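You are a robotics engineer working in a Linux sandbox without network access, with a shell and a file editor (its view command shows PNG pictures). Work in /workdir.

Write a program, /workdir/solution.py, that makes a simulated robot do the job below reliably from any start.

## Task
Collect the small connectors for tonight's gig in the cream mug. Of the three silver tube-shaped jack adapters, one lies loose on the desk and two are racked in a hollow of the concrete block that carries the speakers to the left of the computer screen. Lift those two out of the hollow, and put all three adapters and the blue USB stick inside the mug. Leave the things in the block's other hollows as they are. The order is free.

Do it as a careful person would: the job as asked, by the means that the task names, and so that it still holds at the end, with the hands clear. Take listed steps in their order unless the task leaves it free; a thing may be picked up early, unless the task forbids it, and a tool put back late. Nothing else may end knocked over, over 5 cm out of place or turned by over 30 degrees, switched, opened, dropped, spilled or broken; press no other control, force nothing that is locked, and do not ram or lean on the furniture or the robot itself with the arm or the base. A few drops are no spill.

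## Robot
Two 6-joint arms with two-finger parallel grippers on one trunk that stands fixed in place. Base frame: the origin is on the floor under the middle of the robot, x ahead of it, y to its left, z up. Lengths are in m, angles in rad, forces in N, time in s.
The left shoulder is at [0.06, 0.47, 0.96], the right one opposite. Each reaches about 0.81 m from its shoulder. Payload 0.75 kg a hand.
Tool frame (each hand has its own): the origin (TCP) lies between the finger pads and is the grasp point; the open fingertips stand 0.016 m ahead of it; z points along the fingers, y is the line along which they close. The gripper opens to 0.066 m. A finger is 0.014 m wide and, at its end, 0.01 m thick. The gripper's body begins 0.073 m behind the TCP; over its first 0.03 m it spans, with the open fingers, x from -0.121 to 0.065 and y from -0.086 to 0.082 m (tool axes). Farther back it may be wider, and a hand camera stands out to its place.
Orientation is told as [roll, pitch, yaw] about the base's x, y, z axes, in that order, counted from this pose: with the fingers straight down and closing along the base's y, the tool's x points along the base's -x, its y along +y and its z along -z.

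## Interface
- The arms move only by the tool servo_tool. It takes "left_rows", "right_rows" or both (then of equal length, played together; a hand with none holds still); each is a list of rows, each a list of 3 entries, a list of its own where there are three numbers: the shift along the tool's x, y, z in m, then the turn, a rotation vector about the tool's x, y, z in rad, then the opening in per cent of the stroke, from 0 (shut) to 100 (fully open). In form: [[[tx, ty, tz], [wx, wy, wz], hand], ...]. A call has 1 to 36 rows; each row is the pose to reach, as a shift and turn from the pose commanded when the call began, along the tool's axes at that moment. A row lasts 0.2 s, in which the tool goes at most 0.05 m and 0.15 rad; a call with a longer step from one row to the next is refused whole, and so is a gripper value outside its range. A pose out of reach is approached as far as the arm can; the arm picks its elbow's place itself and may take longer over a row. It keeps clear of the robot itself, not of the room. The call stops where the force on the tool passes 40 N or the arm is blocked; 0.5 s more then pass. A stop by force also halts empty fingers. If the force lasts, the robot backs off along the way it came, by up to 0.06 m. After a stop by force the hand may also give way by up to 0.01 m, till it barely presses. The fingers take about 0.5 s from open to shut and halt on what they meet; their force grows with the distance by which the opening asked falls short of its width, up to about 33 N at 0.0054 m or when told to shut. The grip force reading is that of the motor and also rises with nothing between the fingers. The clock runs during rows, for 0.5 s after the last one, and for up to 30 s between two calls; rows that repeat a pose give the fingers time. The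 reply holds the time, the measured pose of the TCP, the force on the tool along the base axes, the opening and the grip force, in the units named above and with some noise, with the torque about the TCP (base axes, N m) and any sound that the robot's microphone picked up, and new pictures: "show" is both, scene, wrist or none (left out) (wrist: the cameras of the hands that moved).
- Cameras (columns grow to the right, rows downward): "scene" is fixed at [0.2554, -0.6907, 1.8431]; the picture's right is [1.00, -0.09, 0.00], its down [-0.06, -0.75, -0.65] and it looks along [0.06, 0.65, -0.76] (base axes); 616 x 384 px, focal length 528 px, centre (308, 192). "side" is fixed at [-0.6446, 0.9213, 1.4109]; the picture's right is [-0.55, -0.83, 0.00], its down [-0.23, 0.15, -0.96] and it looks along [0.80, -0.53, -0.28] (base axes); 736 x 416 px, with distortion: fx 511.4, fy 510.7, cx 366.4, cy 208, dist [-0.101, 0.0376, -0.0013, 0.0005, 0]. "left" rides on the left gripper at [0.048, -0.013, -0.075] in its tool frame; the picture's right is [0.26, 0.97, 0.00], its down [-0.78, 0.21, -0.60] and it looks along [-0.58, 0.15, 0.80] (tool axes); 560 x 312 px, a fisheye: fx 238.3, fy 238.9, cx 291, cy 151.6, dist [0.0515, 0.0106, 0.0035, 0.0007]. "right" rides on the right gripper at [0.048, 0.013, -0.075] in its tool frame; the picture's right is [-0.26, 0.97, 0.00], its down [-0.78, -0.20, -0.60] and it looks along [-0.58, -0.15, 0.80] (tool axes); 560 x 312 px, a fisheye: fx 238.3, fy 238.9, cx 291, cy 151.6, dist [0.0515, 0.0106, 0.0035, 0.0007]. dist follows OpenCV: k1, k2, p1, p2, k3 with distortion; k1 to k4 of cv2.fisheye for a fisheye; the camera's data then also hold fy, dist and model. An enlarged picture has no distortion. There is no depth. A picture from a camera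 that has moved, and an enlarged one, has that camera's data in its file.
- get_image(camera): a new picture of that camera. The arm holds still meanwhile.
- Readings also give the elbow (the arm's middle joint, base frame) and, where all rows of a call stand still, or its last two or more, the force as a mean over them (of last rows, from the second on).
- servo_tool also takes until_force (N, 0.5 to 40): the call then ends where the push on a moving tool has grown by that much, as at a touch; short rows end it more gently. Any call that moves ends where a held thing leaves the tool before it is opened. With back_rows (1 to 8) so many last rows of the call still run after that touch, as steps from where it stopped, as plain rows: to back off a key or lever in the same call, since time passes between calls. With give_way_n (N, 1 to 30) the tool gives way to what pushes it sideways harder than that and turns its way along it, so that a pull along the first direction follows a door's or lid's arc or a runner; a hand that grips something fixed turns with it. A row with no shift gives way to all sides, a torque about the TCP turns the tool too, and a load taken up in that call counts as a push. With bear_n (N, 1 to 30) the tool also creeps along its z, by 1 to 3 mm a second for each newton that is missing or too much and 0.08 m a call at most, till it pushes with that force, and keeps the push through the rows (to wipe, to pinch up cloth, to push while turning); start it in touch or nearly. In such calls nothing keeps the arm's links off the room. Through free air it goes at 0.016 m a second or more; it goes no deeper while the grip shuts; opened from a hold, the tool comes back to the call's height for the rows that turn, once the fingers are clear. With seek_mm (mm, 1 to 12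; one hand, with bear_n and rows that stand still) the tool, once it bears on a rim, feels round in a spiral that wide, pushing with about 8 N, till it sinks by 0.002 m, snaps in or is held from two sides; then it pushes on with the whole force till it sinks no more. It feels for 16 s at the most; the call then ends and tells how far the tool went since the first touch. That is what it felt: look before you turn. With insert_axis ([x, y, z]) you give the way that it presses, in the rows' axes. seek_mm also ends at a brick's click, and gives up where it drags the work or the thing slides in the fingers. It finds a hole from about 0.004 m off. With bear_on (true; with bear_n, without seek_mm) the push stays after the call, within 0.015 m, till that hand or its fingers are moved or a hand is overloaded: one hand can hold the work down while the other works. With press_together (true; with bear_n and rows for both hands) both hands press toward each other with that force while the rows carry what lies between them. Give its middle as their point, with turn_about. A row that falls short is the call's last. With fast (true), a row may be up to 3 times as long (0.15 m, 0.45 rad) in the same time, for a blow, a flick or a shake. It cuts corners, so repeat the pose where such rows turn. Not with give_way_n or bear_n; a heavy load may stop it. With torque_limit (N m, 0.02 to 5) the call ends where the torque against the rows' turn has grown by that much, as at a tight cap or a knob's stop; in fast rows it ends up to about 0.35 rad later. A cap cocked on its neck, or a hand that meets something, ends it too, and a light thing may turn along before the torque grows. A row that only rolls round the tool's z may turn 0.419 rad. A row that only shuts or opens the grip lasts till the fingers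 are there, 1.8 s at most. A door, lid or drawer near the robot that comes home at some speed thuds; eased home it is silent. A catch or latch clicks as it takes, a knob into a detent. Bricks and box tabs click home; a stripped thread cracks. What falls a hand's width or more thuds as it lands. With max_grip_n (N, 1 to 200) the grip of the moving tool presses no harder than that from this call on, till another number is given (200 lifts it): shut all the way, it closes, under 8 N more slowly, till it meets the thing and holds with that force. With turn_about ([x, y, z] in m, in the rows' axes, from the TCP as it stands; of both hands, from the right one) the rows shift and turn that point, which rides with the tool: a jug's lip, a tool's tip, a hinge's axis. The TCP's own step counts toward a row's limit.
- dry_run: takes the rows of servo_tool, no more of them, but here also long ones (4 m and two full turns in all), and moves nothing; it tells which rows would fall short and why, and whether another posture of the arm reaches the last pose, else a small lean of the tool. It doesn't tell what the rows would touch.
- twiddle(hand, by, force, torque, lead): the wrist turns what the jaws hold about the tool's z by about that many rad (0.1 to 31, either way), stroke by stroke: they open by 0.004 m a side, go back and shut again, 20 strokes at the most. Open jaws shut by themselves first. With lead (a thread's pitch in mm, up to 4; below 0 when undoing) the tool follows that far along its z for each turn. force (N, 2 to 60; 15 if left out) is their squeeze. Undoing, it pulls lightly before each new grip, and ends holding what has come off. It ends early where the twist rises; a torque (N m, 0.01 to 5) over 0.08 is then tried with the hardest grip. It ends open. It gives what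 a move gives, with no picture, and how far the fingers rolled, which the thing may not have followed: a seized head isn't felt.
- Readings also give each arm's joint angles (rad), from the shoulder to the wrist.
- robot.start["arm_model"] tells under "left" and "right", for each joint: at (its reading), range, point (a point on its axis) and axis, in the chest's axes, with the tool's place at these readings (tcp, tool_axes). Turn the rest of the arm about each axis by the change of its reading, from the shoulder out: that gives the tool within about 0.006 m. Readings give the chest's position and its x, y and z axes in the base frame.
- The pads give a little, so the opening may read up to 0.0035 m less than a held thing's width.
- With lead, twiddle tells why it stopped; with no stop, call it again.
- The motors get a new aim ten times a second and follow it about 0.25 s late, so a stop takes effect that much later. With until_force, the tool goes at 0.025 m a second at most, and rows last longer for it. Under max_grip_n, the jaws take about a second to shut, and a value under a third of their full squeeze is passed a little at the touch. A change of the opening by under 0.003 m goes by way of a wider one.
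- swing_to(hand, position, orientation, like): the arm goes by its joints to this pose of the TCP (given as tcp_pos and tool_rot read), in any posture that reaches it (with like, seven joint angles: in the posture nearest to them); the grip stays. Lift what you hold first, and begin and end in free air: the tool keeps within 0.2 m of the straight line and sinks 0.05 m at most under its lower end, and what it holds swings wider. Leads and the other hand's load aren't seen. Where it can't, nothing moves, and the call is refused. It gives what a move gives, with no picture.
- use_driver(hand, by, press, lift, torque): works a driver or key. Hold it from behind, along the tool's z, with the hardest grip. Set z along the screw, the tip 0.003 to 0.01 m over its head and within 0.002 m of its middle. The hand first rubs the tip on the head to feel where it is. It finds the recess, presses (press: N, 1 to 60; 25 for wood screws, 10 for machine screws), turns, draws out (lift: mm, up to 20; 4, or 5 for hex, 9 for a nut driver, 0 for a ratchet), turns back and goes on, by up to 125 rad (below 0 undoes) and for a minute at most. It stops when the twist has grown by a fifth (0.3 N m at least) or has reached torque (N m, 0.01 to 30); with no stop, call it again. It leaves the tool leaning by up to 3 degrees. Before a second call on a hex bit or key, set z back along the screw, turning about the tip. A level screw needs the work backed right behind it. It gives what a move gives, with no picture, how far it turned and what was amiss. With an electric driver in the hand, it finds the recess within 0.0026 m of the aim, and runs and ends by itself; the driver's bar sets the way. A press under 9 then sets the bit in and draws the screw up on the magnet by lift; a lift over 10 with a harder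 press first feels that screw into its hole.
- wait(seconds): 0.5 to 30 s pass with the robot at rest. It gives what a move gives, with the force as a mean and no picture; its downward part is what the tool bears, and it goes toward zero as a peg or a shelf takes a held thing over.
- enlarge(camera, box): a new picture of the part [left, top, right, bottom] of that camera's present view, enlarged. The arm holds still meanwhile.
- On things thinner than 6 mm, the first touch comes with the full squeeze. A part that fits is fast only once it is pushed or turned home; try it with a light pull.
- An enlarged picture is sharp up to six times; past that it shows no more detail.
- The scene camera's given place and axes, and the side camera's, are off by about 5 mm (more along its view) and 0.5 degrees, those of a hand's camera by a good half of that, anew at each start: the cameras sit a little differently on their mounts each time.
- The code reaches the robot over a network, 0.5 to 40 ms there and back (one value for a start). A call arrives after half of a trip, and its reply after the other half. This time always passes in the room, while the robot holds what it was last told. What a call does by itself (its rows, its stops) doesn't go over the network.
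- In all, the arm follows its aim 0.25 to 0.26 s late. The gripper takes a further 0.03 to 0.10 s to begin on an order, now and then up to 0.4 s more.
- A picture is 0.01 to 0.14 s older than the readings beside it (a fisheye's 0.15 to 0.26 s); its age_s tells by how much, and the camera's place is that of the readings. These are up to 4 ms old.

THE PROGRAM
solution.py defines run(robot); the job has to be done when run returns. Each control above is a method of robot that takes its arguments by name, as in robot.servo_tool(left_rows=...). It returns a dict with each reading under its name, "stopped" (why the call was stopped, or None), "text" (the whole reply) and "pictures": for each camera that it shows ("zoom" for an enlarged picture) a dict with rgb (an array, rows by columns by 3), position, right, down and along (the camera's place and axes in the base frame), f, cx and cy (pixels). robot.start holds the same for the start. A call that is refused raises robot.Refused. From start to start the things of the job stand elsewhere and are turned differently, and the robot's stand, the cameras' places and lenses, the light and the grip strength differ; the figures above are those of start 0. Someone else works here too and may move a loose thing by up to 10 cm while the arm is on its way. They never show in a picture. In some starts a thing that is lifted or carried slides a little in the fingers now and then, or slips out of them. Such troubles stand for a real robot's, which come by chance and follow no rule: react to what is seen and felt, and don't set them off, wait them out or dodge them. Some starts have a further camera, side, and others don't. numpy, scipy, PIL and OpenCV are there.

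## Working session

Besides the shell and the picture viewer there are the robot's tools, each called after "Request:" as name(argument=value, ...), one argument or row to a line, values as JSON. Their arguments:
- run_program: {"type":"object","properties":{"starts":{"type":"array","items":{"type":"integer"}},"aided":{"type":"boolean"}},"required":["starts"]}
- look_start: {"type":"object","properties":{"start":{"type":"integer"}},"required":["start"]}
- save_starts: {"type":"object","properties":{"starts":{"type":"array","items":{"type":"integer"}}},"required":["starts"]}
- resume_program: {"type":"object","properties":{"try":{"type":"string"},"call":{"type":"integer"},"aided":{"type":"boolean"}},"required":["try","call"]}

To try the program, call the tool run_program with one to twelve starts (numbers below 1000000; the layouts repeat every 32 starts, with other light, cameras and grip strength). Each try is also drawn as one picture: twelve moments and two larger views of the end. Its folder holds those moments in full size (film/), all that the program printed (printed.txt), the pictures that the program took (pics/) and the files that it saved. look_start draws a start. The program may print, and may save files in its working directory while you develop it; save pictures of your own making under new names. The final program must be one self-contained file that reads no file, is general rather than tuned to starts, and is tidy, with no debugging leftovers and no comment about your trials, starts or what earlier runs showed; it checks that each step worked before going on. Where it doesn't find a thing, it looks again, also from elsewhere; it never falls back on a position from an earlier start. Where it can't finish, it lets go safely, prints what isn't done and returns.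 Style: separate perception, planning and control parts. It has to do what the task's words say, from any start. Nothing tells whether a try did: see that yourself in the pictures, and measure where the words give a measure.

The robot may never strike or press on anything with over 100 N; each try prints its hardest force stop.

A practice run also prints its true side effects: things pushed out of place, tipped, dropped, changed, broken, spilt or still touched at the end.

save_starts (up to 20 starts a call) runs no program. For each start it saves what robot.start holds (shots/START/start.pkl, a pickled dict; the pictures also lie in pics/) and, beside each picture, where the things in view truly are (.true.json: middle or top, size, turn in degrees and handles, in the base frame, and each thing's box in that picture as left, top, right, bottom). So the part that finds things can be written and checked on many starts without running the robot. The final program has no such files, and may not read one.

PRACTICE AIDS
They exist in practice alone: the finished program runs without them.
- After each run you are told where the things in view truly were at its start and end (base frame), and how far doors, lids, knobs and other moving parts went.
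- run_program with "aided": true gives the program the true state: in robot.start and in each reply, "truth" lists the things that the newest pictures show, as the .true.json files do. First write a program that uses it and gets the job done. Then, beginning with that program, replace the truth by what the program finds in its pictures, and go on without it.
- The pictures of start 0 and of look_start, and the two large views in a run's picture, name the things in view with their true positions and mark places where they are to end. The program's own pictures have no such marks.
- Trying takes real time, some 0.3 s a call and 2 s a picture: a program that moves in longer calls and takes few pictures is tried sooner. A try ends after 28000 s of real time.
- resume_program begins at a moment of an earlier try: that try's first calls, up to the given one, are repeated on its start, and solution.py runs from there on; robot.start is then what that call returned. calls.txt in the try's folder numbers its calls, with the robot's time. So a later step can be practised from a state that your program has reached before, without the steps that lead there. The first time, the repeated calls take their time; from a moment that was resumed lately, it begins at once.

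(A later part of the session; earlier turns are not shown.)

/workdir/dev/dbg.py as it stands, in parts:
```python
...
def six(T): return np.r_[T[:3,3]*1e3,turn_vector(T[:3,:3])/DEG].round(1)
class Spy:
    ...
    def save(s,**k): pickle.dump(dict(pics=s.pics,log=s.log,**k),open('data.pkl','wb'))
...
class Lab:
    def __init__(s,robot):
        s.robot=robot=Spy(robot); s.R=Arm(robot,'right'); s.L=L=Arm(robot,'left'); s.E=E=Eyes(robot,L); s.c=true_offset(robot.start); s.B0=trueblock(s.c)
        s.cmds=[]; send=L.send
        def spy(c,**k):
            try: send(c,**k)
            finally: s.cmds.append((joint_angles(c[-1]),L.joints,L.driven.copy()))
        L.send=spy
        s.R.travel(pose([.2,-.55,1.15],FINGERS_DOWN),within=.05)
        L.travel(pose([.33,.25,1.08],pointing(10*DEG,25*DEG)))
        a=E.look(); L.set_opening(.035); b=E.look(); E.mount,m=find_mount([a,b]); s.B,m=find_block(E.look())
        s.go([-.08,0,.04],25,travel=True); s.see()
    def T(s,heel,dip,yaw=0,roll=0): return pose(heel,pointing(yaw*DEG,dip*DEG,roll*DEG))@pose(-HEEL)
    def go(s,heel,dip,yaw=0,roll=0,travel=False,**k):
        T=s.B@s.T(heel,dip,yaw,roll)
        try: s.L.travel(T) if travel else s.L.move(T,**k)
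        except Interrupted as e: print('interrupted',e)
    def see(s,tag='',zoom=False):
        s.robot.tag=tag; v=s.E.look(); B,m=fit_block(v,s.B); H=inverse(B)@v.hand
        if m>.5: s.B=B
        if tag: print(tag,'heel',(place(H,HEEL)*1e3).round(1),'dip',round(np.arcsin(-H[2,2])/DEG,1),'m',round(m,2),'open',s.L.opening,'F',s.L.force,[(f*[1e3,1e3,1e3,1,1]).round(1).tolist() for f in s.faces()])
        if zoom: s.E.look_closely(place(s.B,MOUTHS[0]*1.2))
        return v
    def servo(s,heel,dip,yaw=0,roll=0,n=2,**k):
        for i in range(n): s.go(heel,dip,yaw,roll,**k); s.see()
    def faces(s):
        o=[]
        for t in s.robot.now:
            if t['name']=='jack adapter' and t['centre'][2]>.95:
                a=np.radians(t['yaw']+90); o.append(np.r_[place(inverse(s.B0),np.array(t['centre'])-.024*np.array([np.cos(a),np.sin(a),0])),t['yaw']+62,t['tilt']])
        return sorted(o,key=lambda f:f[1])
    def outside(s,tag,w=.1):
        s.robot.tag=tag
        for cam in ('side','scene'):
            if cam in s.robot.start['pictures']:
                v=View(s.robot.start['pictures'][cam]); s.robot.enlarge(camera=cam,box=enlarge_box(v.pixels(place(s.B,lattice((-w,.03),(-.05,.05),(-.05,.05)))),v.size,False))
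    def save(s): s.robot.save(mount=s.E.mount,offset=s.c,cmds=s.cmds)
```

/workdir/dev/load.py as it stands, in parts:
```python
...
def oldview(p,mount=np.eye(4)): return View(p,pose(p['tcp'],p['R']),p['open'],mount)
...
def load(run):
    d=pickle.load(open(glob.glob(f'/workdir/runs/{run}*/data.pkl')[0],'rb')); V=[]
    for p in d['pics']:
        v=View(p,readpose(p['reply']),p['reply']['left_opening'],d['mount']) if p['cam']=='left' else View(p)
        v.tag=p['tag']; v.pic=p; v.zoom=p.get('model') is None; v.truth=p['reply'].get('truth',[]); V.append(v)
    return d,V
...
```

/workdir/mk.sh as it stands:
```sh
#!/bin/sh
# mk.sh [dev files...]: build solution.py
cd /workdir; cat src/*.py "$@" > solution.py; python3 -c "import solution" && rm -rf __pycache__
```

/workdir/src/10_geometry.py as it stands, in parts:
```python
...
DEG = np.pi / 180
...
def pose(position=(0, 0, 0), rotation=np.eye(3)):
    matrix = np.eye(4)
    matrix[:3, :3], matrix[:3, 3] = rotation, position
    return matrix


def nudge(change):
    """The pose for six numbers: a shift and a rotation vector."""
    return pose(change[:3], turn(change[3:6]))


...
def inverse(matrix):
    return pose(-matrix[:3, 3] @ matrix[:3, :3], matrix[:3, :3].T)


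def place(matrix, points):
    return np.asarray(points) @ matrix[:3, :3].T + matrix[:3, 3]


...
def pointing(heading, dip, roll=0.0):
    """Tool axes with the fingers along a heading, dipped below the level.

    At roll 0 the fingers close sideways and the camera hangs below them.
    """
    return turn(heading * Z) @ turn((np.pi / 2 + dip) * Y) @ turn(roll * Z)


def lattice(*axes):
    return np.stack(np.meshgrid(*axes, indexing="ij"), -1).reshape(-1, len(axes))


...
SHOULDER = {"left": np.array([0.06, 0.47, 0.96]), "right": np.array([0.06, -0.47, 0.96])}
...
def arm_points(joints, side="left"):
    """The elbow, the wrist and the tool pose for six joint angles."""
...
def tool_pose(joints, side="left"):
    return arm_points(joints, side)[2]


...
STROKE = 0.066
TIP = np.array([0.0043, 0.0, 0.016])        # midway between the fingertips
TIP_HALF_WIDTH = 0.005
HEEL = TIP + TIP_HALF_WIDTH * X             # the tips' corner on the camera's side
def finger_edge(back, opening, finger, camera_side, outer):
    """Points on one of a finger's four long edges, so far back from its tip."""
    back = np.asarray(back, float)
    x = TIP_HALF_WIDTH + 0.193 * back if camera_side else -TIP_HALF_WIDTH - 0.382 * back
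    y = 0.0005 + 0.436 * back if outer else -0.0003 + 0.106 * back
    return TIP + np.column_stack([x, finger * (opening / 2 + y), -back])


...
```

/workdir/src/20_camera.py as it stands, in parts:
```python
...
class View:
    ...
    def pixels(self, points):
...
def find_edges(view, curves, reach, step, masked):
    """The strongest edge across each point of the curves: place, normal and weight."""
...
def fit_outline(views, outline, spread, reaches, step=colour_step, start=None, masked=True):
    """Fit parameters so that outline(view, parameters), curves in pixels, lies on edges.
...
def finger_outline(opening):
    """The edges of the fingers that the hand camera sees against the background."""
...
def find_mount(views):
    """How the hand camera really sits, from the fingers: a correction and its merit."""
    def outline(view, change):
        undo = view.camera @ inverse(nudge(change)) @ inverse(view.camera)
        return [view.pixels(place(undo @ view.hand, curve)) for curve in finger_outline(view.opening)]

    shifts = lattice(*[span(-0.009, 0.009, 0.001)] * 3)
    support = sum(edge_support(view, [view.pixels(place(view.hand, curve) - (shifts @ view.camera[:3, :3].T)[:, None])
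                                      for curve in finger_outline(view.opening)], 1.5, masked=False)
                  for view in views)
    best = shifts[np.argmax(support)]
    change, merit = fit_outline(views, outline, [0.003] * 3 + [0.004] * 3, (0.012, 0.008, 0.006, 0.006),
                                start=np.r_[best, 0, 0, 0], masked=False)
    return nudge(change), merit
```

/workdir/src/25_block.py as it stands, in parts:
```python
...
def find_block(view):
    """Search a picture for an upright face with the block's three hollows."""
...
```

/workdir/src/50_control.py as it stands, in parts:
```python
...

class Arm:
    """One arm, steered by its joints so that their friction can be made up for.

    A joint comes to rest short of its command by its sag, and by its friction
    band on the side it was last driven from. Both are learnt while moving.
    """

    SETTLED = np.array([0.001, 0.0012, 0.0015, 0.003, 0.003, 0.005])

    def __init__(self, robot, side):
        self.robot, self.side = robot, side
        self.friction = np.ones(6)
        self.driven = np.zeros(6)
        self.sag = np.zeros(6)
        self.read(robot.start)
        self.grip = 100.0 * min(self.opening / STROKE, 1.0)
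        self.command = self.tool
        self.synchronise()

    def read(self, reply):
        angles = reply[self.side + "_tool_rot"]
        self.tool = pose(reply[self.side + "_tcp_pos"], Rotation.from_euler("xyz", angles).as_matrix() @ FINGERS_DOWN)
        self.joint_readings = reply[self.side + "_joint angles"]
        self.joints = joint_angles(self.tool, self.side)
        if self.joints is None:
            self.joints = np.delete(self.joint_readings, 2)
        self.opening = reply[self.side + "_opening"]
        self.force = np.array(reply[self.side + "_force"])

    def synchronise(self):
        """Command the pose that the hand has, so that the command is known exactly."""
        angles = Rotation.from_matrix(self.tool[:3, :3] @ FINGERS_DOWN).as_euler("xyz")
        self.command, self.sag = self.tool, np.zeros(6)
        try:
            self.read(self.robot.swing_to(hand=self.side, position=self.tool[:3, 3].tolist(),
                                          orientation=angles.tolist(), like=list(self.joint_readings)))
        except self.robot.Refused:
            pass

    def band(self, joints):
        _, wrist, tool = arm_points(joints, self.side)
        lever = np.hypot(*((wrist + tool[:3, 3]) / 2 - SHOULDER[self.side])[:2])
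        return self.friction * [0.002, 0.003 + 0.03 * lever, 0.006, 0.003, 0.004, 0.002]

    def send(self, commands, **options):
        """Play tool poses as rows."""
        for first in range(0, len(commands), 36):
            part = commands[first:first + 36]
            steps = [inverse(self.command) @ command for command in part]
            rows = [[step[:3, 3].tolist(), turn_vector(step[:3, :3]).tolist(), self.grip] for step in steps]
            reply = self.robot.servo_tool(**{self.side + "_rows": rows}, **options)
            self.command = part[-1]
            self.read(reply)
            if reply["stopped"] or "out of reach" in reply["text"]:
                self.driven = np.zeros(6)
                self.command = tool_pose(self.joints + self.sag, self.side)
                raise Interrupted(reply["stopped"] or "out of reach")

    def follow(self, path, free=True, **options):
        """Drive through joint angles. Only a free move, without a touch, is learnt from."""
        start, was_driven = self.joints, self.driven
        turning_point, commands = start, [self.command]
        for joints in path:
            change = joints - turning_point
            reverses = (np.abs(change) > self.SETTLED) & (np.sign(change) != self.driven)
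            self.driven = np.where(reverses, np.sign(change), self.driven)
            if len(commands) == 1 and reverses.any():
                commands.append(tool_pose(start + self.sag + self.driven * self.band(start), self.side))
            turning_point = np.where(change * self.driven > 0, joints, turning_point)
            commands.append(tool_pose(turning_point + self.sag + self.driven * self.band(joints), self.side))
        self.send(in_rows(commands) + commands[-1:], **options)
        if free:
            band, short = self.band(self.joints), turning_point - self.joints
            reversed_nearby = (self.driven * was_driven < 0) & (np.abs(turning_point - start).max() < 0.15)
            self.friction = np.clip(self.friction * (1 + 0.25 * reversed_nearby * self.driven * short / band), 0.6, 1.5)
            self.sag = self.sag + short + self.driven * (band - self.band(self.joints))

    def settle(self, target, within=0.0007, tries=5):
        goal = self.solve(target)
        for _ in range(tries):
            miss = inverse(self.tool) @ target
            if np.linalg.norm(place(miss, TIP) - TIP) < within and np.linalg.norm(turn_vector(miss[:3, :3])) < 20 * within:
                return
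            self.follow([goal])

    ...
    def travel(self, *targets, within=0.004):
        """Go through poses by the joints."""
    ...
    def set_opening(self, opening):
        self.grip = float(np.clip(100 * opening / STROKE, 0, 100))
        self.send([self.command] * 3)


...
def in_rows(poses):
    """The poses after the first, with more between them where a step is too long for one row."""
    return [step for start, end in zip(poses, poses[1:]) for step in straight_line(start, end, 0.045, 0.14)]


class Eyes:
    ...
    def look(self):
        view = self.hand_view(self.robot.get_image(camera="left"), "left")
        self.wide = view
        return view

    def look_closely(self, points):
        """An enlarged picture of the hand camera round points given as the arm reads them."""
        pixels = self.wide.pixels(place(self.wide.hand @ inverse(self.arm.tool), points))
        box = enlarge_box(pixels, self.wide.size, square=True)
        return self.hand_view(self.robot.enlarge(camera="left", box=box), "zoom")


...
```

View /workdir/tmp/z.png

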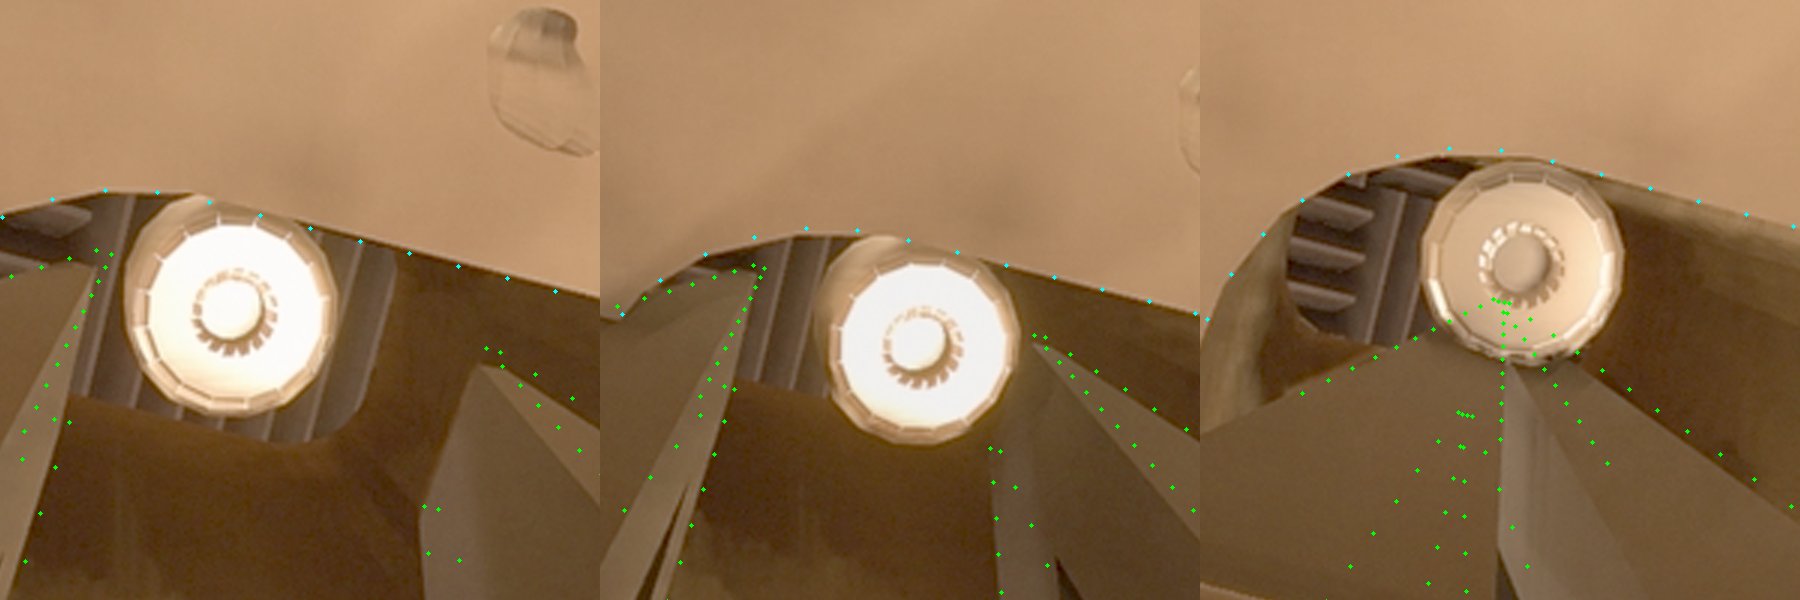

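```bash
cd /workdir; cat > tmp/b.py <<'E'
exec(open('/workdir/dev/load.py').read())
G=[]
for s in (3,10,14):
    d=pickle.load(open(f'runs/007_start{s}/data.pkl','rb')); G.append([oldview(p) for p in d['pics']])
    for v in G[-1]: v.k=len(G)-1
names='w0 m t0 k m2 g0 s'.split(); th0=np.array([.005,.193,.0005,.436,.382,-.0003,.106]); sg=np.array([.0005,.02,.0005,.02,.02,.0005,.02]); th=th0
def finger_edge(back, opening, finger, camera_side, outer):
    back = np.asarray(back, float); w0,m,t0,k,m2,g0,s=th
    x = w0 + m * back if camera_side else -w0 - m2 * back
    y = t0 + k * back if outer else g0 + s * back
    return TIP + np.column_stack([x, finger * (opening / 2 + y), -back])
x0=np.zeros(25)
for k,g in enumerate(G): x0[7+6*k:10+6*k]=find_mount(g[:1])[0][:3,3]
def outline(v,x):
    global th
    th=th0+x[:7]; undo=v.camera@inverse(nudge(x[7+6*v.k:13+6*v.k]))@inverse(v.camera)
    return [v.pixels(place(undo@v.hand,c)) for c in finger_outline(v.opening)]
V=sum(G,[])
x,m=fit_outline(V,outline,np.r_[sg,([.004]*3+[.01]*3)*3],(.012,.012,.008,.008,.006,.006,.004,.004),start=x0,masked=False)
print(dict(zip(names,(th0+x[:7]).round(5).tolist())),m); print((x[7:].reshape(3,6)*1e3).round(1))
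for v in V:
    C=outline(v,x); f,n,w,seen=find_edges(v,C,.008*v.focal[0],colour_step,False); e=((f-np.vstack(C))*n).sum(1)/v.focal[0]*95; e[w<.5]=np.nan
    print(v.k,round(v.opening,3),int(v.focal[0]),[round(float(np.nanmedian(a)),2) for a in np.split(e,np.cumsum([len(c) for c in C])[:-1])])
th=th0+x[:7]
for k,g in enumerate(G):
    for idx in ([0],[3],[0,1],[3,4],[0,1,3,4]):
        M,m=find_mount([g[i] for i in idx]); print(k,idx,(place(inverse(g[0].camera@M)@g[0].hand,HEEL)*1e3).round(2),round(m,2))
E
python3 tmp/b.py 2>/dev/null
```

```text
{'w0': 0.00497, 'm': 0.19501, 't0': 0.00026, 'k': 0.44191, 'm2': 0.3597, 'g0': -0.00024, 's': 0.09747} 0.7433319368800845
[[ 0.   2.8  5.5  7.6 -3.1 -1.5]
 [ 0.9  2.3 -2.2 -2.4 -7.4  2.7]
 [-0.5 -2.   6.1  0.4 -0.5 -0.9]]
0 0.066 238 [0.04, 0.14, 0.04, -0.16, -0.01, -0.01]
0 0.066 657 [0.14, -0.0, -0.04, -0.25, 0.03, 0.14]
0 0.04 238 [-0.16, -0.06, 0.04, 0.14, 0.04, -0.21]
0 0.02 238 [-0.16, -0.01, 0.14, 0.04, -0.06]
0 0.02 657 [-0.07, 0.07, 0.14, -0.07, 0.11]
0 0.0 238 [-0.16, nan, -0.26]
0 0.0 657 [-0.0, nan, -0.25]
1 0.066 238 [0.14, 0.04, -0.01, -0.36, -0.06, -0.16]
1 0.066 657 [0.11, -0.07, -0.04, -0.56, 0.03, 0.11]
1 0.04 238 [-0.06, 0.04, 0.19, -0.16, 0.04, -0.01]
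1 0.02 238 [0.19, -0.06, -0.06, -0.56, -0.16]
1 0.02 657 [0.22, 0.05, 0.07, -0.62, -0.0]
1 0.0 238 [-0.16, nan, 0.04]
1 0.0 657 [-0.04, nan, 0.03]
2 0.066 238 [-0.06, 0.14, 0.09, -0.06, 0.54, 0.54]
2 0.066 657 [0.03, -0.0, 0.03, -0.18, 0.7, 0.72]
2 0.04 238 [0.04, -0.06, -0.16, -0.46, 0.14, 0.14]
2 0.02 238 [0.14, -0.36, nan, -0.66, -0.51]
2 0.02 657 [0.25, -0.04, -0.04, -0.65, -0.07]
2 0.0 238 [-0.06, nan, 0.04]
2 0.0 657 [-0.0, nan, 0.03]
0 [0] [  2.4  -23.18  91.82] 0.87
0 [3] [  2.23 -23.06  91.77] 0.98
0 [0, 1] [  2.42 -23.25  92.06] 0.89
0 [3, 4] [  2.39 -23.1   91.96] 0.99
0 [0, 1, 3, 4] [  2.38 -23.17  92.05] 0.91
1 [0] [  2.11 -23.39  98.79] 0.84
1 [3] [  1.93 -23.36  98.4 ] 0.97
1 [0, 1] [  2.16 -23.49  99.05] 0.85
1 [3, 4] [  2.06 -23.44  98.65] 0.96
1 [0, 1, 3, 4] [  2.07 -23.49  98.89] 0.89
2 [0] [  3.4  -18.87  92.8 ] 0.81
2 [3] [  2.65 -19.88  94.57] 0.82
2 [0, 1] [  3.46 -18.98  92.94] 0.91
2 [3, 4] [  2.78 -20.07  95.28] 0.78
2 [0, 1, 3, 4] [  2.87 -18.92  91.08] 0.68
```

```bash
cd /workdir; python3 - <<'E'
s=open('src/10_geometry.py').read()
s=s.replace("x = TIP_HALF_WIDTH + 0.193 * back if camera_side else -TIP_HALF_WIDTH - 0.382 * back","x = TIP_HALF_WIDTH + 0.195 * back if camera_side else -TIP_HALF_WIDTH - 0.365 * back")
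s=s.replace("y = 0.0005 + 0.436 * back if outer else -0.0003 + 0.106 * back","y = 0.0003 + 0.442 * back if outer else -0.0002 + 0.098 * back")
open('src/10_geometry.py','w').write(s)
s=open('src/20_camera.py').read()
s=s.replace('''        return [view.pixels(place(undo @ view.hand, curve)) for curve in finger_outline(view.opening)]
''','''        play = change[6] * (view.opening - STROKE / 2) / STROKE + change[7]
        return [view.pixels(place(undo @ view.hand, curve)) for curve in finger_outline(view.opening + play)]
''')
s=s.replace('''    change, merit = fit_outline(views, outline, [0.003] * 3 + [0.004] * 3, (0.012, 0.008, 0.006, 0.006),
                                start=np.r_[best, 0, 0, 0], masked=False)''','''    change, merit = fit_outline(views, outline, [0.004] * 3 + [0.005] * 3 + [0.0005] * 2,
                                (0.02, 0.012, 0.012, 0.008, 0.006, 0.006), start=np.r_[best, np.zeros(5)], masked=False)''')
s=s.replace("for curve in finger_outline(view.opening)], 1.5, masked=False)","for curve in finger_outline(view.opening)], 0.006 * view.focal[0], masked=False)")
open('src/20_camera.py','w').write(s)
s=open('src/50_control.py').read()
a=s.index("class Arm:"); b=s.index("    def read(self")
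s=s[:a]+'''class Arm:
    """One arm, steered by its joints so that their sag and friction can be made up for.

    A driven joint stops short of its command by its sag and by its friction band.
    Both come from a model of the load, with a part that is learnt while moving.
    """

    SETTLED = np.array([0.0012, 0.0015, 0.002, 0.004, 0.003, 0.006])

    def __init__(self, robot, side):
        self.robot, self.side = robot, side
        self.learnt = np.zeros((6, 2))
        self.doubt = np.tile(np.diag([0.005, 0.002]) ** 2, (6, 1, 1))
        self.driven = np.zeros(6)
        self.read(robot.start)
        self.grip = 100.0 * min(self.opening / STROKE, 1.0)
        self.synchronise()

'''+s[b:]
s=s.replace("self.command, self.sag = self.tool, np.zeros(6)","self.command = self.tool")
a=s.index("    def band(self"); b=s.index("    def send(self")
s=s[:a]+'''    def command_for(self, joints, driven):
        """The pose to command so that joints driven one way (or 0: at rest) come to these angles."""
        _, wrist, tool = arm_points(joints, self.side)
        lever = np.hypot(*((wrist + tool[:3, 3]) / 2 - SHOULDER[self.side])[:2])
        sag = self.learnt[:, 0] + [0, 0.008 - 0.068 * lever, -0.006, 0, 0, 0]
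        band = self.learnt[:, 1] + [0.002, 0.003 + 0.033 * lever, 0.006, 0.003, 0.003, 0.002]
        return tool_pose(joints + sag + driven * band, self.side)

    def learn(self, short, distance):
        """Update each driven joint's sag and band from how far it fell short (a Kalman step)."""
        self.doubt[:, 0, 0] += (0.0005 + 0.015 * min(distance, 0.5)) ** 2
        for joint in np.flatnonzero(self.driven):
            effect = np.array([1, self.driven[joint]])
            gain = self.doubt[joint] @ effect / (effect @ self.doubt[joint] @ effect + 0.002 ** 2)
            self.learnt[joint] += gain * np.clip(short[joint], -0.02, 0.02)
            self.doubt[joint] += np.diag([0, 0.0003 ** 2]) - np.outer(gain, effect @ self.doubt[joint])

'''+s[b:]
s=s.replace("self.command = tool_pose(self.joints + self.sag, self.side)","self.command = self.tool")
a=s.index("    def follow(self"); b=s.index("    def settle(self")
s=s[:a]+'''    def follow(self, path, free=True, **options):
        """Drive through joint angles.

        A free move, one without a touch, is learnt from and ends with the joints eased
        into the middle of their friction bands, where they do not creep.
        """
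        start = reached = self.joints
        commands = [self.command]
        for joints in path:
            change = joints - reached
            self.driven = np.where(np.abs(change) > self.SETTLED, np.sign(change), self.driven)
            if len(commands) == 1:
                commands.append(self.command_for(start, self.driven))
            reached = np.where(change * self.driven > 0, joints, reached)
            commands.append(self.command_for(reached, self.driven))
        commands += [commands[-1]] * 2
        if free:
            commands.append(self.command_for(reached, 0))
        self.send(in_rows(commands), **options)
        if free:
            self.learn(reached - self.joints, np.abs(reached - start).max())
            self.driven = np.zeros(6)

'''+s[b:]
s=s.replace('''    def look_closely(self, points):
        """An enlarged picture of the hand camera round points given as the arm reads them."""
        pixels = self.wide.pixels(place(self.wide.hand @ inverse(self.arm.tool), points))''','''    def look_closely(self, points):
        """An enlarged picture of the hand camera round these points."""
        pixels = self.wide.pixels(place(self.wide.hand @ inverse(self.arm.tool), points))''')
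open('src/50_control.py','w').write(s)
s=open('dev/dbg.py').read()
s=s.replace('''        L.travel(pose([.33,.25,1.08],pointing(10*DEG,25*DEG)))
        a=E.look(); L.set_opening(.035); b=E.look(); E.mount,m=find_mount([a,b]); s.B,m=find_block(E.look())
''','''        L.travel(pose([.3,.55,1.1],pointing(55*DEG,28*DEG))); robot.tag='cal'
        tips=lambda:place(L.tool,TIP+lattice((-.015,.015),(-.04,.04),(0,-.015)))
        V=[E.look(),E.look_closely(tips())]; L.set_opening(.022); V.append(E.look_closely(tips()*.6+.4*place(L.tool,TIP))); E.mount,m=find_mount(V); print('mount',six(E.mount),m); robot.tag=''
        L.travel(pose([.33,.25,1.08],pointing(10*DEG,25*DEG))); s.B,m=find_block(E.look())
''')
open('dev/dbg.py','w').write(s)
E
cat > dev/e6.py <<'E'
def run(robot):
    x=Lab(robot); L=x.L
    try: main(x,L)
    finally: x.save()
def main(x,L):
    L.set_opening(0); x.servo([-.02,-.015,.025],20); x.see('ready')
    f=x.faces()[0]
    x.servo([f[0]+.006,f[1],.016],20); x.see('over')
    x.go([f[0]+.006,f[1],.006],20,free=False,speed=.01); x.see('pressed')
    x.go([f[0]+.014,f[1],.006],20,free=False,speed=.01); x.see('pushed in')
    x.go([f[0]+.008,f[1],.006],20,free=False,speed=.01); x.see('dragged out')
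    x.go([f[0]+.008,f[1],.02],20); x.go([-.02,0,.02],20); x.see('off')
    f=x.faces()[0]; L.set_opening(.020); x.servo([-.012,f[1]+.001,.003],15); x.see('front',True)
    x.servo([f[0]+.010,f[1]+.001,.0015],15,n=2); x.see('round',True)
    L.set_opening(0); x.see('shut',True); print('grip',x.robot.rd['left_gripper_force'])
    x.go([f[0]+.010,f[1]+.003,.012],15); x.see('lifted',True)
    x.go([-.06,0,.02],15); x.see('out',True); x.outside('held',.15)
E
./mk.sh dev/dbg.py dev/e6.py; python3 - <<'E'
exec(open('/workdir/dev/load.py').read())
for k,s in enumerate((3,10,14)):
    d=pickle.load(open(f'runs/007_start{s}/data.pkl','rb')); g=[oldview(p) for p in d['pics']]
    for idx in ([0,1],[3,4],[0,1,4]):
        M,m=find_mount([g[i] for i in idx]); print(k,idx,(place(inverse(g[0].camera@M)@g[0].hand,HEEL)*1e3).round(2),round(m,2))
E
```

```text
0 [0, 1] [  2.42 -23.3   92.44] 0.85
0 [3, 4] [  2.41 -23.37  93.23] 0.98
0 [0, 1, 4] [  2.42 -23.2   92.21] 0.9
1 [0, 1] [  2.14 -23.41  98.84] 0.84
1 [3, 4] [  2.09 -23.28  98.18] 0.96
1 [0, 1, 4] [  2.11 -23.47  99.  ] 0.9
2 [0, 1] [  3.5  -19.02  93.24] 0.92
2 [3, 4] [  2.82 -19.99  95.48] 0.74
2 [0, 1, 4] [  3.48 -19.02  93.21] 0.7
```

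Request:
run_program(
  starts=[33],
  aided=true,
)

```text
start 33: the program ran to its end; ended at 90 s after 72 calls; force stops 12, the hardest at 46 N; side effects: block left is still touched; picture: runs/013_start33/film.png
truly, at the start (base frame, m): jack adapter middle [0.692, 0.283, 1.0], turned -58.0 degrees; mug middle [0.464, 0.033, 0.847], turned -85.0 degrees; jack adapter middle [0.714, 0.25, 1.0], turned -60.0 degrees; jack adapter middle [0.524, 0.13, 0.806], turned -90.0 degrees; usb stick middle [0.596, 0.07, 0.804], turned -90.0 degrees; piano c 2 key middle [0.442, -0.048, 0.73], turned to -0.0 degrees (shut 0.0, open 3.0); piano d 2 key middle [0.443, -0.072, 0.731], turned to -0.0 degrees (shut 0.0, open 3.0); piano e 2 key middle [0.442, -0.097, 0.73], turned to -0.0 degrees (shut 0.0, open 3.0); piano f 2 key middle [0.441, -0.119, 0.73], turned to -0.0 degrees (shut 0.0, open 3.0); piano g 2 key middle [0.442, -0.143, 0.73], turned to -0.0 degrees (shut 0.0, open 3.0); piano a 2 key middle [0.442, -0.167, 0.73], turned to -0.0 degrees (shut 0.0, open 3.0); piano b 2 key middle [0.441, -0.191, 0.73], turned to -0.0 degrees (shut 0.0, open 3.0); ctrl key middle [0.49, -0.289, 0.807], slid to -0.0 (shut 0.0, open 0.002); piano c 3 key middle [0.442, -0.213, 0.73], turned to -0.0 degrees (shut 0.0, open 3.0); interface link button middle [0.625, -0.129, 0.836], slid to -0.0 (shut 0.0, open 0.002); fn key middle [0.489, -0.313, 0.807], slid to -0.0 (shut 0.0, open 0.002)
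truly, at the end (base frame, m): jack adapter middle [0.696, 0.293, 1.0], turned -44.0 degrees; mug middle [0.464, 0.033, 0.847], turned -85.0 degrees; jack adapter middle [0.718, 0.246, 1.0], turned -52.0 degrees; jack adapter middle [0.524, 0.13, 0.806], turned -90.0 degrees; usb stick middle [0.596, 0.07, 0.804], turned -90.0 degrees; pocket tuner middle [0.762, 0.176, 1.013], turned -59.0 degrees; concrete block middle [0.843, 0.219, 1.018], turned -62.0 degrees; recorder play button middle [0.618, 0.26, 0.875], slid to -0.0 (shut 0.0, open 0.002); recorder check button middle [0.614, 0.278, 0.875], slid to -0.0 (shut 0.0, open 0.002); recorder record button middle [0.622, 0.242, 0.875], slid to -0.0 (shut 0.0, open 0.002); recorder new button middle [0.61, 0.296, 0.875], slid to -0.0 (shut 0.0, open 0.002); recorder power button middle [0.606, 0.314, 0.875], slid to -0.0 (shut 0.0, open 0.002); portable recorder middle [0.638, 0.283, 0.848], turned -78.0 degrees; wooden wedge middle [0.801, 0.069, 1.006], turned -130.0 degrees; active speaker middle [0.888, 0.22, 1.184], turned -68.0 degrees; recorder cord middle [0.883, 0.372, 0.698]
truly, parts that move: piano c 2 key turns from 0 (shut) to 3 (open) degrees: -0 at the start, -0 to -0 on the way, -0 at the end; piano d 2 key turns from 0 (shut) to 3 (open) degrees: -0 at the start, -0 to -0 on the way, -0 at the end; piano e 2 key turns from 0 (shut) to 3 (open) degrees: -0 at the start, -0 to -0 on the way, -0 at the end; piano f 2 key turns from 0 (shut) to 3 (open) degrees: -0 at the start, -0 to -0 on the way, -0 at the end; piano g 2 key turns from 0 (shut) to 3 (open) degrees: -0 at the start, -0 to -0 on the way, -0 at the end; piano a 2 key turns from 0 (shut) to 3 (open) degrees: -0 at the start, -0 to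 -0 on the way, -0 at the end; piano b 2 key turns from 0 (shut) to 3 (open) degrees: -0 at the start, -0 to -0 on the way, -0 at the end; ctrl key slides from 0 (shut) to 2 (open) mm: -0 at the start, -0 to -0 on the way, -0 at the end
imit at 40 N (the readings are from after the stop); the commanded pose is now the measured one
  stop: 52 stopped in row 5 (left hand): the force on the tool passed its limit at 44 N (the readings are from after the stop); the commanded pose is now the measured one
interrupted stopped in row 5 (left hand): the force on the tool passed its limit at 44 N (the readings are from after the stop); the commanded pose is now the measured one
front heel [-24.2  -0.9  28.6] dip 17.0 m 0.33 open 0.0212 F [ 14.2 -10.9   0.7] [[6.7, -19.8, 6.0, 2.0, 90.0], [2.8, 18.8, 6.0, 4.0, 90.0]]
  stop: 56 stopped in row 5 (left hand): the force on the tool passed its limit at 40 N (the readings are from after the stop); the commanded pose is now the measured one
interrupted stopped in row 5 (left hand): the force on the tool passed its limit at 40 N (the readings are from after the stop); the commanded pose is now the measured one
  stop: 58 stopped in row 3 (left hand): the force on the tool passed its limit at 46 N (the readings are from after the stop); the commanded pose is now the measured one
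interrupted stopped in row 3 (left hand): the force on the tool passed its limit at 46 N (the readings are from after the stop); the commanded pose is now the measured one
round heel [ 6.3 -0.8  4.8] dip 16.2 m 0.27 open 0.02 F [ 17.2 -13.3   2.4] [[7.6, -20.3, 6.0, 2.0, 90.0], [3.2, 19.7, 6.0, 4.0, 90.0]]
shut heel [12.7 21.7  2.5] dip 16.9 m 0.2 open 0.0 F [13.7 -9.3  0.8] [[7.6, -20.3, 6.0, 2.0, 90.0], [3.6, 17.4, 6.0, 1.0, 94.0]]
grip 21.0
  stop: 65 stopped in row 6 (left hand): the force on the tool passed its limit at 40 N (the readings are from after the stop); the commanded pose is now the measured one
interrupted stopped in row 6 (left hand): the force on the tool passed its limit at 40 N (the readings are from after the stop); the commanded pose is now the measured one
lifted heel [29.9  0.5  2.5] dip 16.6 m 0.21 open 0.0 F [12.6 -8.2  0.3] [[8.7, -28.5, 6.0, 10.0, 90.0], [10.7, 17.6, 6.0, 14.0, 91.0]]
  stop: 68 stopped in row 4 (left hand): the force on the tool passed its limit at 40 N (the readings are from after the stop); the commanded pose is now the measured one
interrupted stopped in row 4 (left hand): the force on the tool passed its limit at 40 N (the readings are from after the stop); the commanded pose is now the measured one
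out heel [25.5  7.8  0.7] dip 15.8 m 0.22 open 0.0 F [-17.8  11.2  -3.1] [[8.7, -28.5, 6.0, 10.0, 90.0], [12.1, 20.0, 6.0, 18.0, 90.0]]
```

```bash
cd /workdir; ls; wc -l src/*.py dev/*.py; head -c 5000 runs/013_start33/printed.txt
```

```text
dev
mk.sh
mont.py
pics
runs
shots
solution.py
src
start0
summ.py
tmp
  193 src/10_geometry.py
  171 src/20_camera.py
   77 src/25_block.py
  188 src/50_control.py
   72 dev/dbg.py
   21 dev/e1.py
   29 dev/e2.py
   27 dev/e3.py
   11 dev/e4.py
   28 dev/e5.py
   17 dev/e6.py
   26 dev/load.py
   43 dev/mock.py
   14 dev/sheet.py
  111 dev/xlib.py
   54 dev/xvis.py
 1082 total
mount [-0.1 -2.8 -1.3  0.1  0.2 -0. ] 0.8244971016977295
ready heel [-23.8 -12.4  36.2] dip 20.5 m 0.33 open 0.0 F [ -5.7 -11.3   0.9] [[6.7, -19.8, 6.0, 2.0, 90.0], [2.8, 18.8, 6.0, 4.0, 90.0]]
  stop: 30 stopped in row 4 (left hand): the force on the tool passed its limit at 42 N (the readings are from after the stop); the commanded pose is now the measured one
interrupted stopped in row 4 (left hand): the force on the tool passed its limit at 42 N (the readings are from after the stop); the commanded pose is now the measured one
  stop: 32 stopped in row 4 (left hand): the force on the tool passed its limit at 40 N (the readings are from after the stop); the commanded pose is now the measured one
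interrupted stopped in row 4 (left hand): the force on the tool passed its limit at 40 N (the readings are from after the stop); the commanded pose is now the measured one
over heel [-22.5 -16.6  32.6] dip 21.3 m 0.36 open 0.0 F [ 9.6 -8.5  3.5] [[6.7, -19.8, 6.0, 2.0, 90.0], [2.8, 18.8, 6.0, 4.0, 90.0]]
  stop: 35 stopped in row 5 (left hand): the force on the tool passed its limit at 40 N (the readings are from after the stop); the commanded pose is now the measured one
interrupted stopped in row 5 (left hand): the force on the tool passed its limit at 40 N (the readings are from after the stop); the commanded pose is now the measured one
pressed heel [-26.4 -17.9  32.7] dip 21.5 m 0.36 open 0.0 F [11.2 -8.3  2.9] [[6.7, -19.8, 6.0, 2.0, 90.0], [2.8, 18.8, 6.0, 4.0, 90.0]]
  stop: 37 stopped in row 6 (left hand): the force on the tool passed its limit at 40 N (the readings are from after the stop); the commanded pose is now the measured one
interrupted stopped in row 6 (left hand): the force on the tool passed its limit at 40 N (the readings are from after the stop); the commanded pose is now the measured one
pushed in heel [-28.6 -18.5  33.6] dip 21.8 m 0.28 open 0.0 F [10.2 -8.6  3.8] [[6.7, -19.8, 6.0, 2.0, 90.0], [2.8, 18.8, 6.0, 4.0, 90.0]]
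  stop: 39 stopped in row 5 (left hand): the force on the tool passed its limit at 40 N (the readings are from after the stop); the commanded pose is now the measured one
interrupted stopped in row 5 (left hand): the force on the tool passed its limit at 40 N (the readings are from after the stop); the commanded pose is now the measured one
dragged out heel [-31.  -20.1  34. ] dip 22.3 m 0.28 open 0.0 F [10.8 -8.4  3.7] [[6.7, -19.8, 6.0, 2.0, 90.0], [2.8, 18.8, 6.0, 4.0, 90.0]]
  stop: 41 stopped in row 4 (left hand): the force on the tool passed its limit at 40 N (the readings are from after the stop); the commanded pose is now the measured one
interrupted stopped in row 4 (left hand): the force on the tool passed its limit at 40 N (the readings are from after the stop); the commanded pose is now the measured one
off heel [-22.    6.3  41.1] dip 19.3 m 0.37 open 0.0004 F [ -9.8 -15.6   7.3] [[6.7, -19.8, 6.0, 2.0, 90.0], [2.8, 18.8, 6.0, 4.0, 90.0]]
  stop: 50 stopped in row 4 (left hand): the force on the tool passed its limit at 40 N (the readings are from after the stop); the commanded pose is now the measured one
interrupted stopped in row 4 (left hand): the force on the tool passed its limit at 40 N (the readings are from after the stop); the commanded pose is now the measured one
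  stop: 52 stopped in row 5 (left hand): the force on the tool passed its limit at 44 N (the readings are from after the stop); the commanded pose is now the measured one
interrupted stopped in row 5 (left hand): the force on the tool passed its limit at 44 N (the readings are from after the stop); the commanded pose is now the measured one
front heel [-24.2  -0.9  28.6] dip 17.0 m 0.33 open 0.0212 F [ 14.2 -10.9   0.7] [[6.7, -19.8, 6.0, 2.0, 90.0], [2.8, 18.8, 6.0, 4.0, 90.0]]
  stop: 56 stopped in row 5 (left hand): the force on the tool passed its limit at 40 N (the readings are from after the stop); the commanded pose is now the measured one
interrupted stopped in row 5 (left hand): the force on the tool passed its limit at 40 N (the readings are from after the stop); the commanded pose is now the measured one
  stop: 58 stopped in row 3 (left hand): the force on the tool passed its limit at 46 N (the readings are from after the stop); the commanded pose is now the measured one
interrupted stopped in row 3 (left hand): the force on the tool passed its limit at 46 N (the readings are from after the stop); the commanded pose is now the measured one
round heel [ 6.3 -0.8  4.8] dip 16.2 m 0.27 open 0.02 F [ 17.2 -13.3   2.4] [[7.6, -20.3, 6.0, 2.0, 90.0], [3.2, 19.7, 6.0, 4.0, 90.0]]
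shut heel [12.7 21.7  2.5] dip 16.9 m 0.2 open 0.0 F [13.7 -9.3  0.8] [[7.6, -20.3, 6.0, 2.0, 90.0], [3.6, 17.4, 6.0, 1.0, 94.0]]
grip 21.0
  stop: 65 stopped in row 6 (left hand): the force on the tool passed its limit at 40 N (the readings are from after the stop); the commanded pose is now the measured one
interrupted stopped in row 6 (left hand): the force on the tool passed its limit at 40 N (the rea
```

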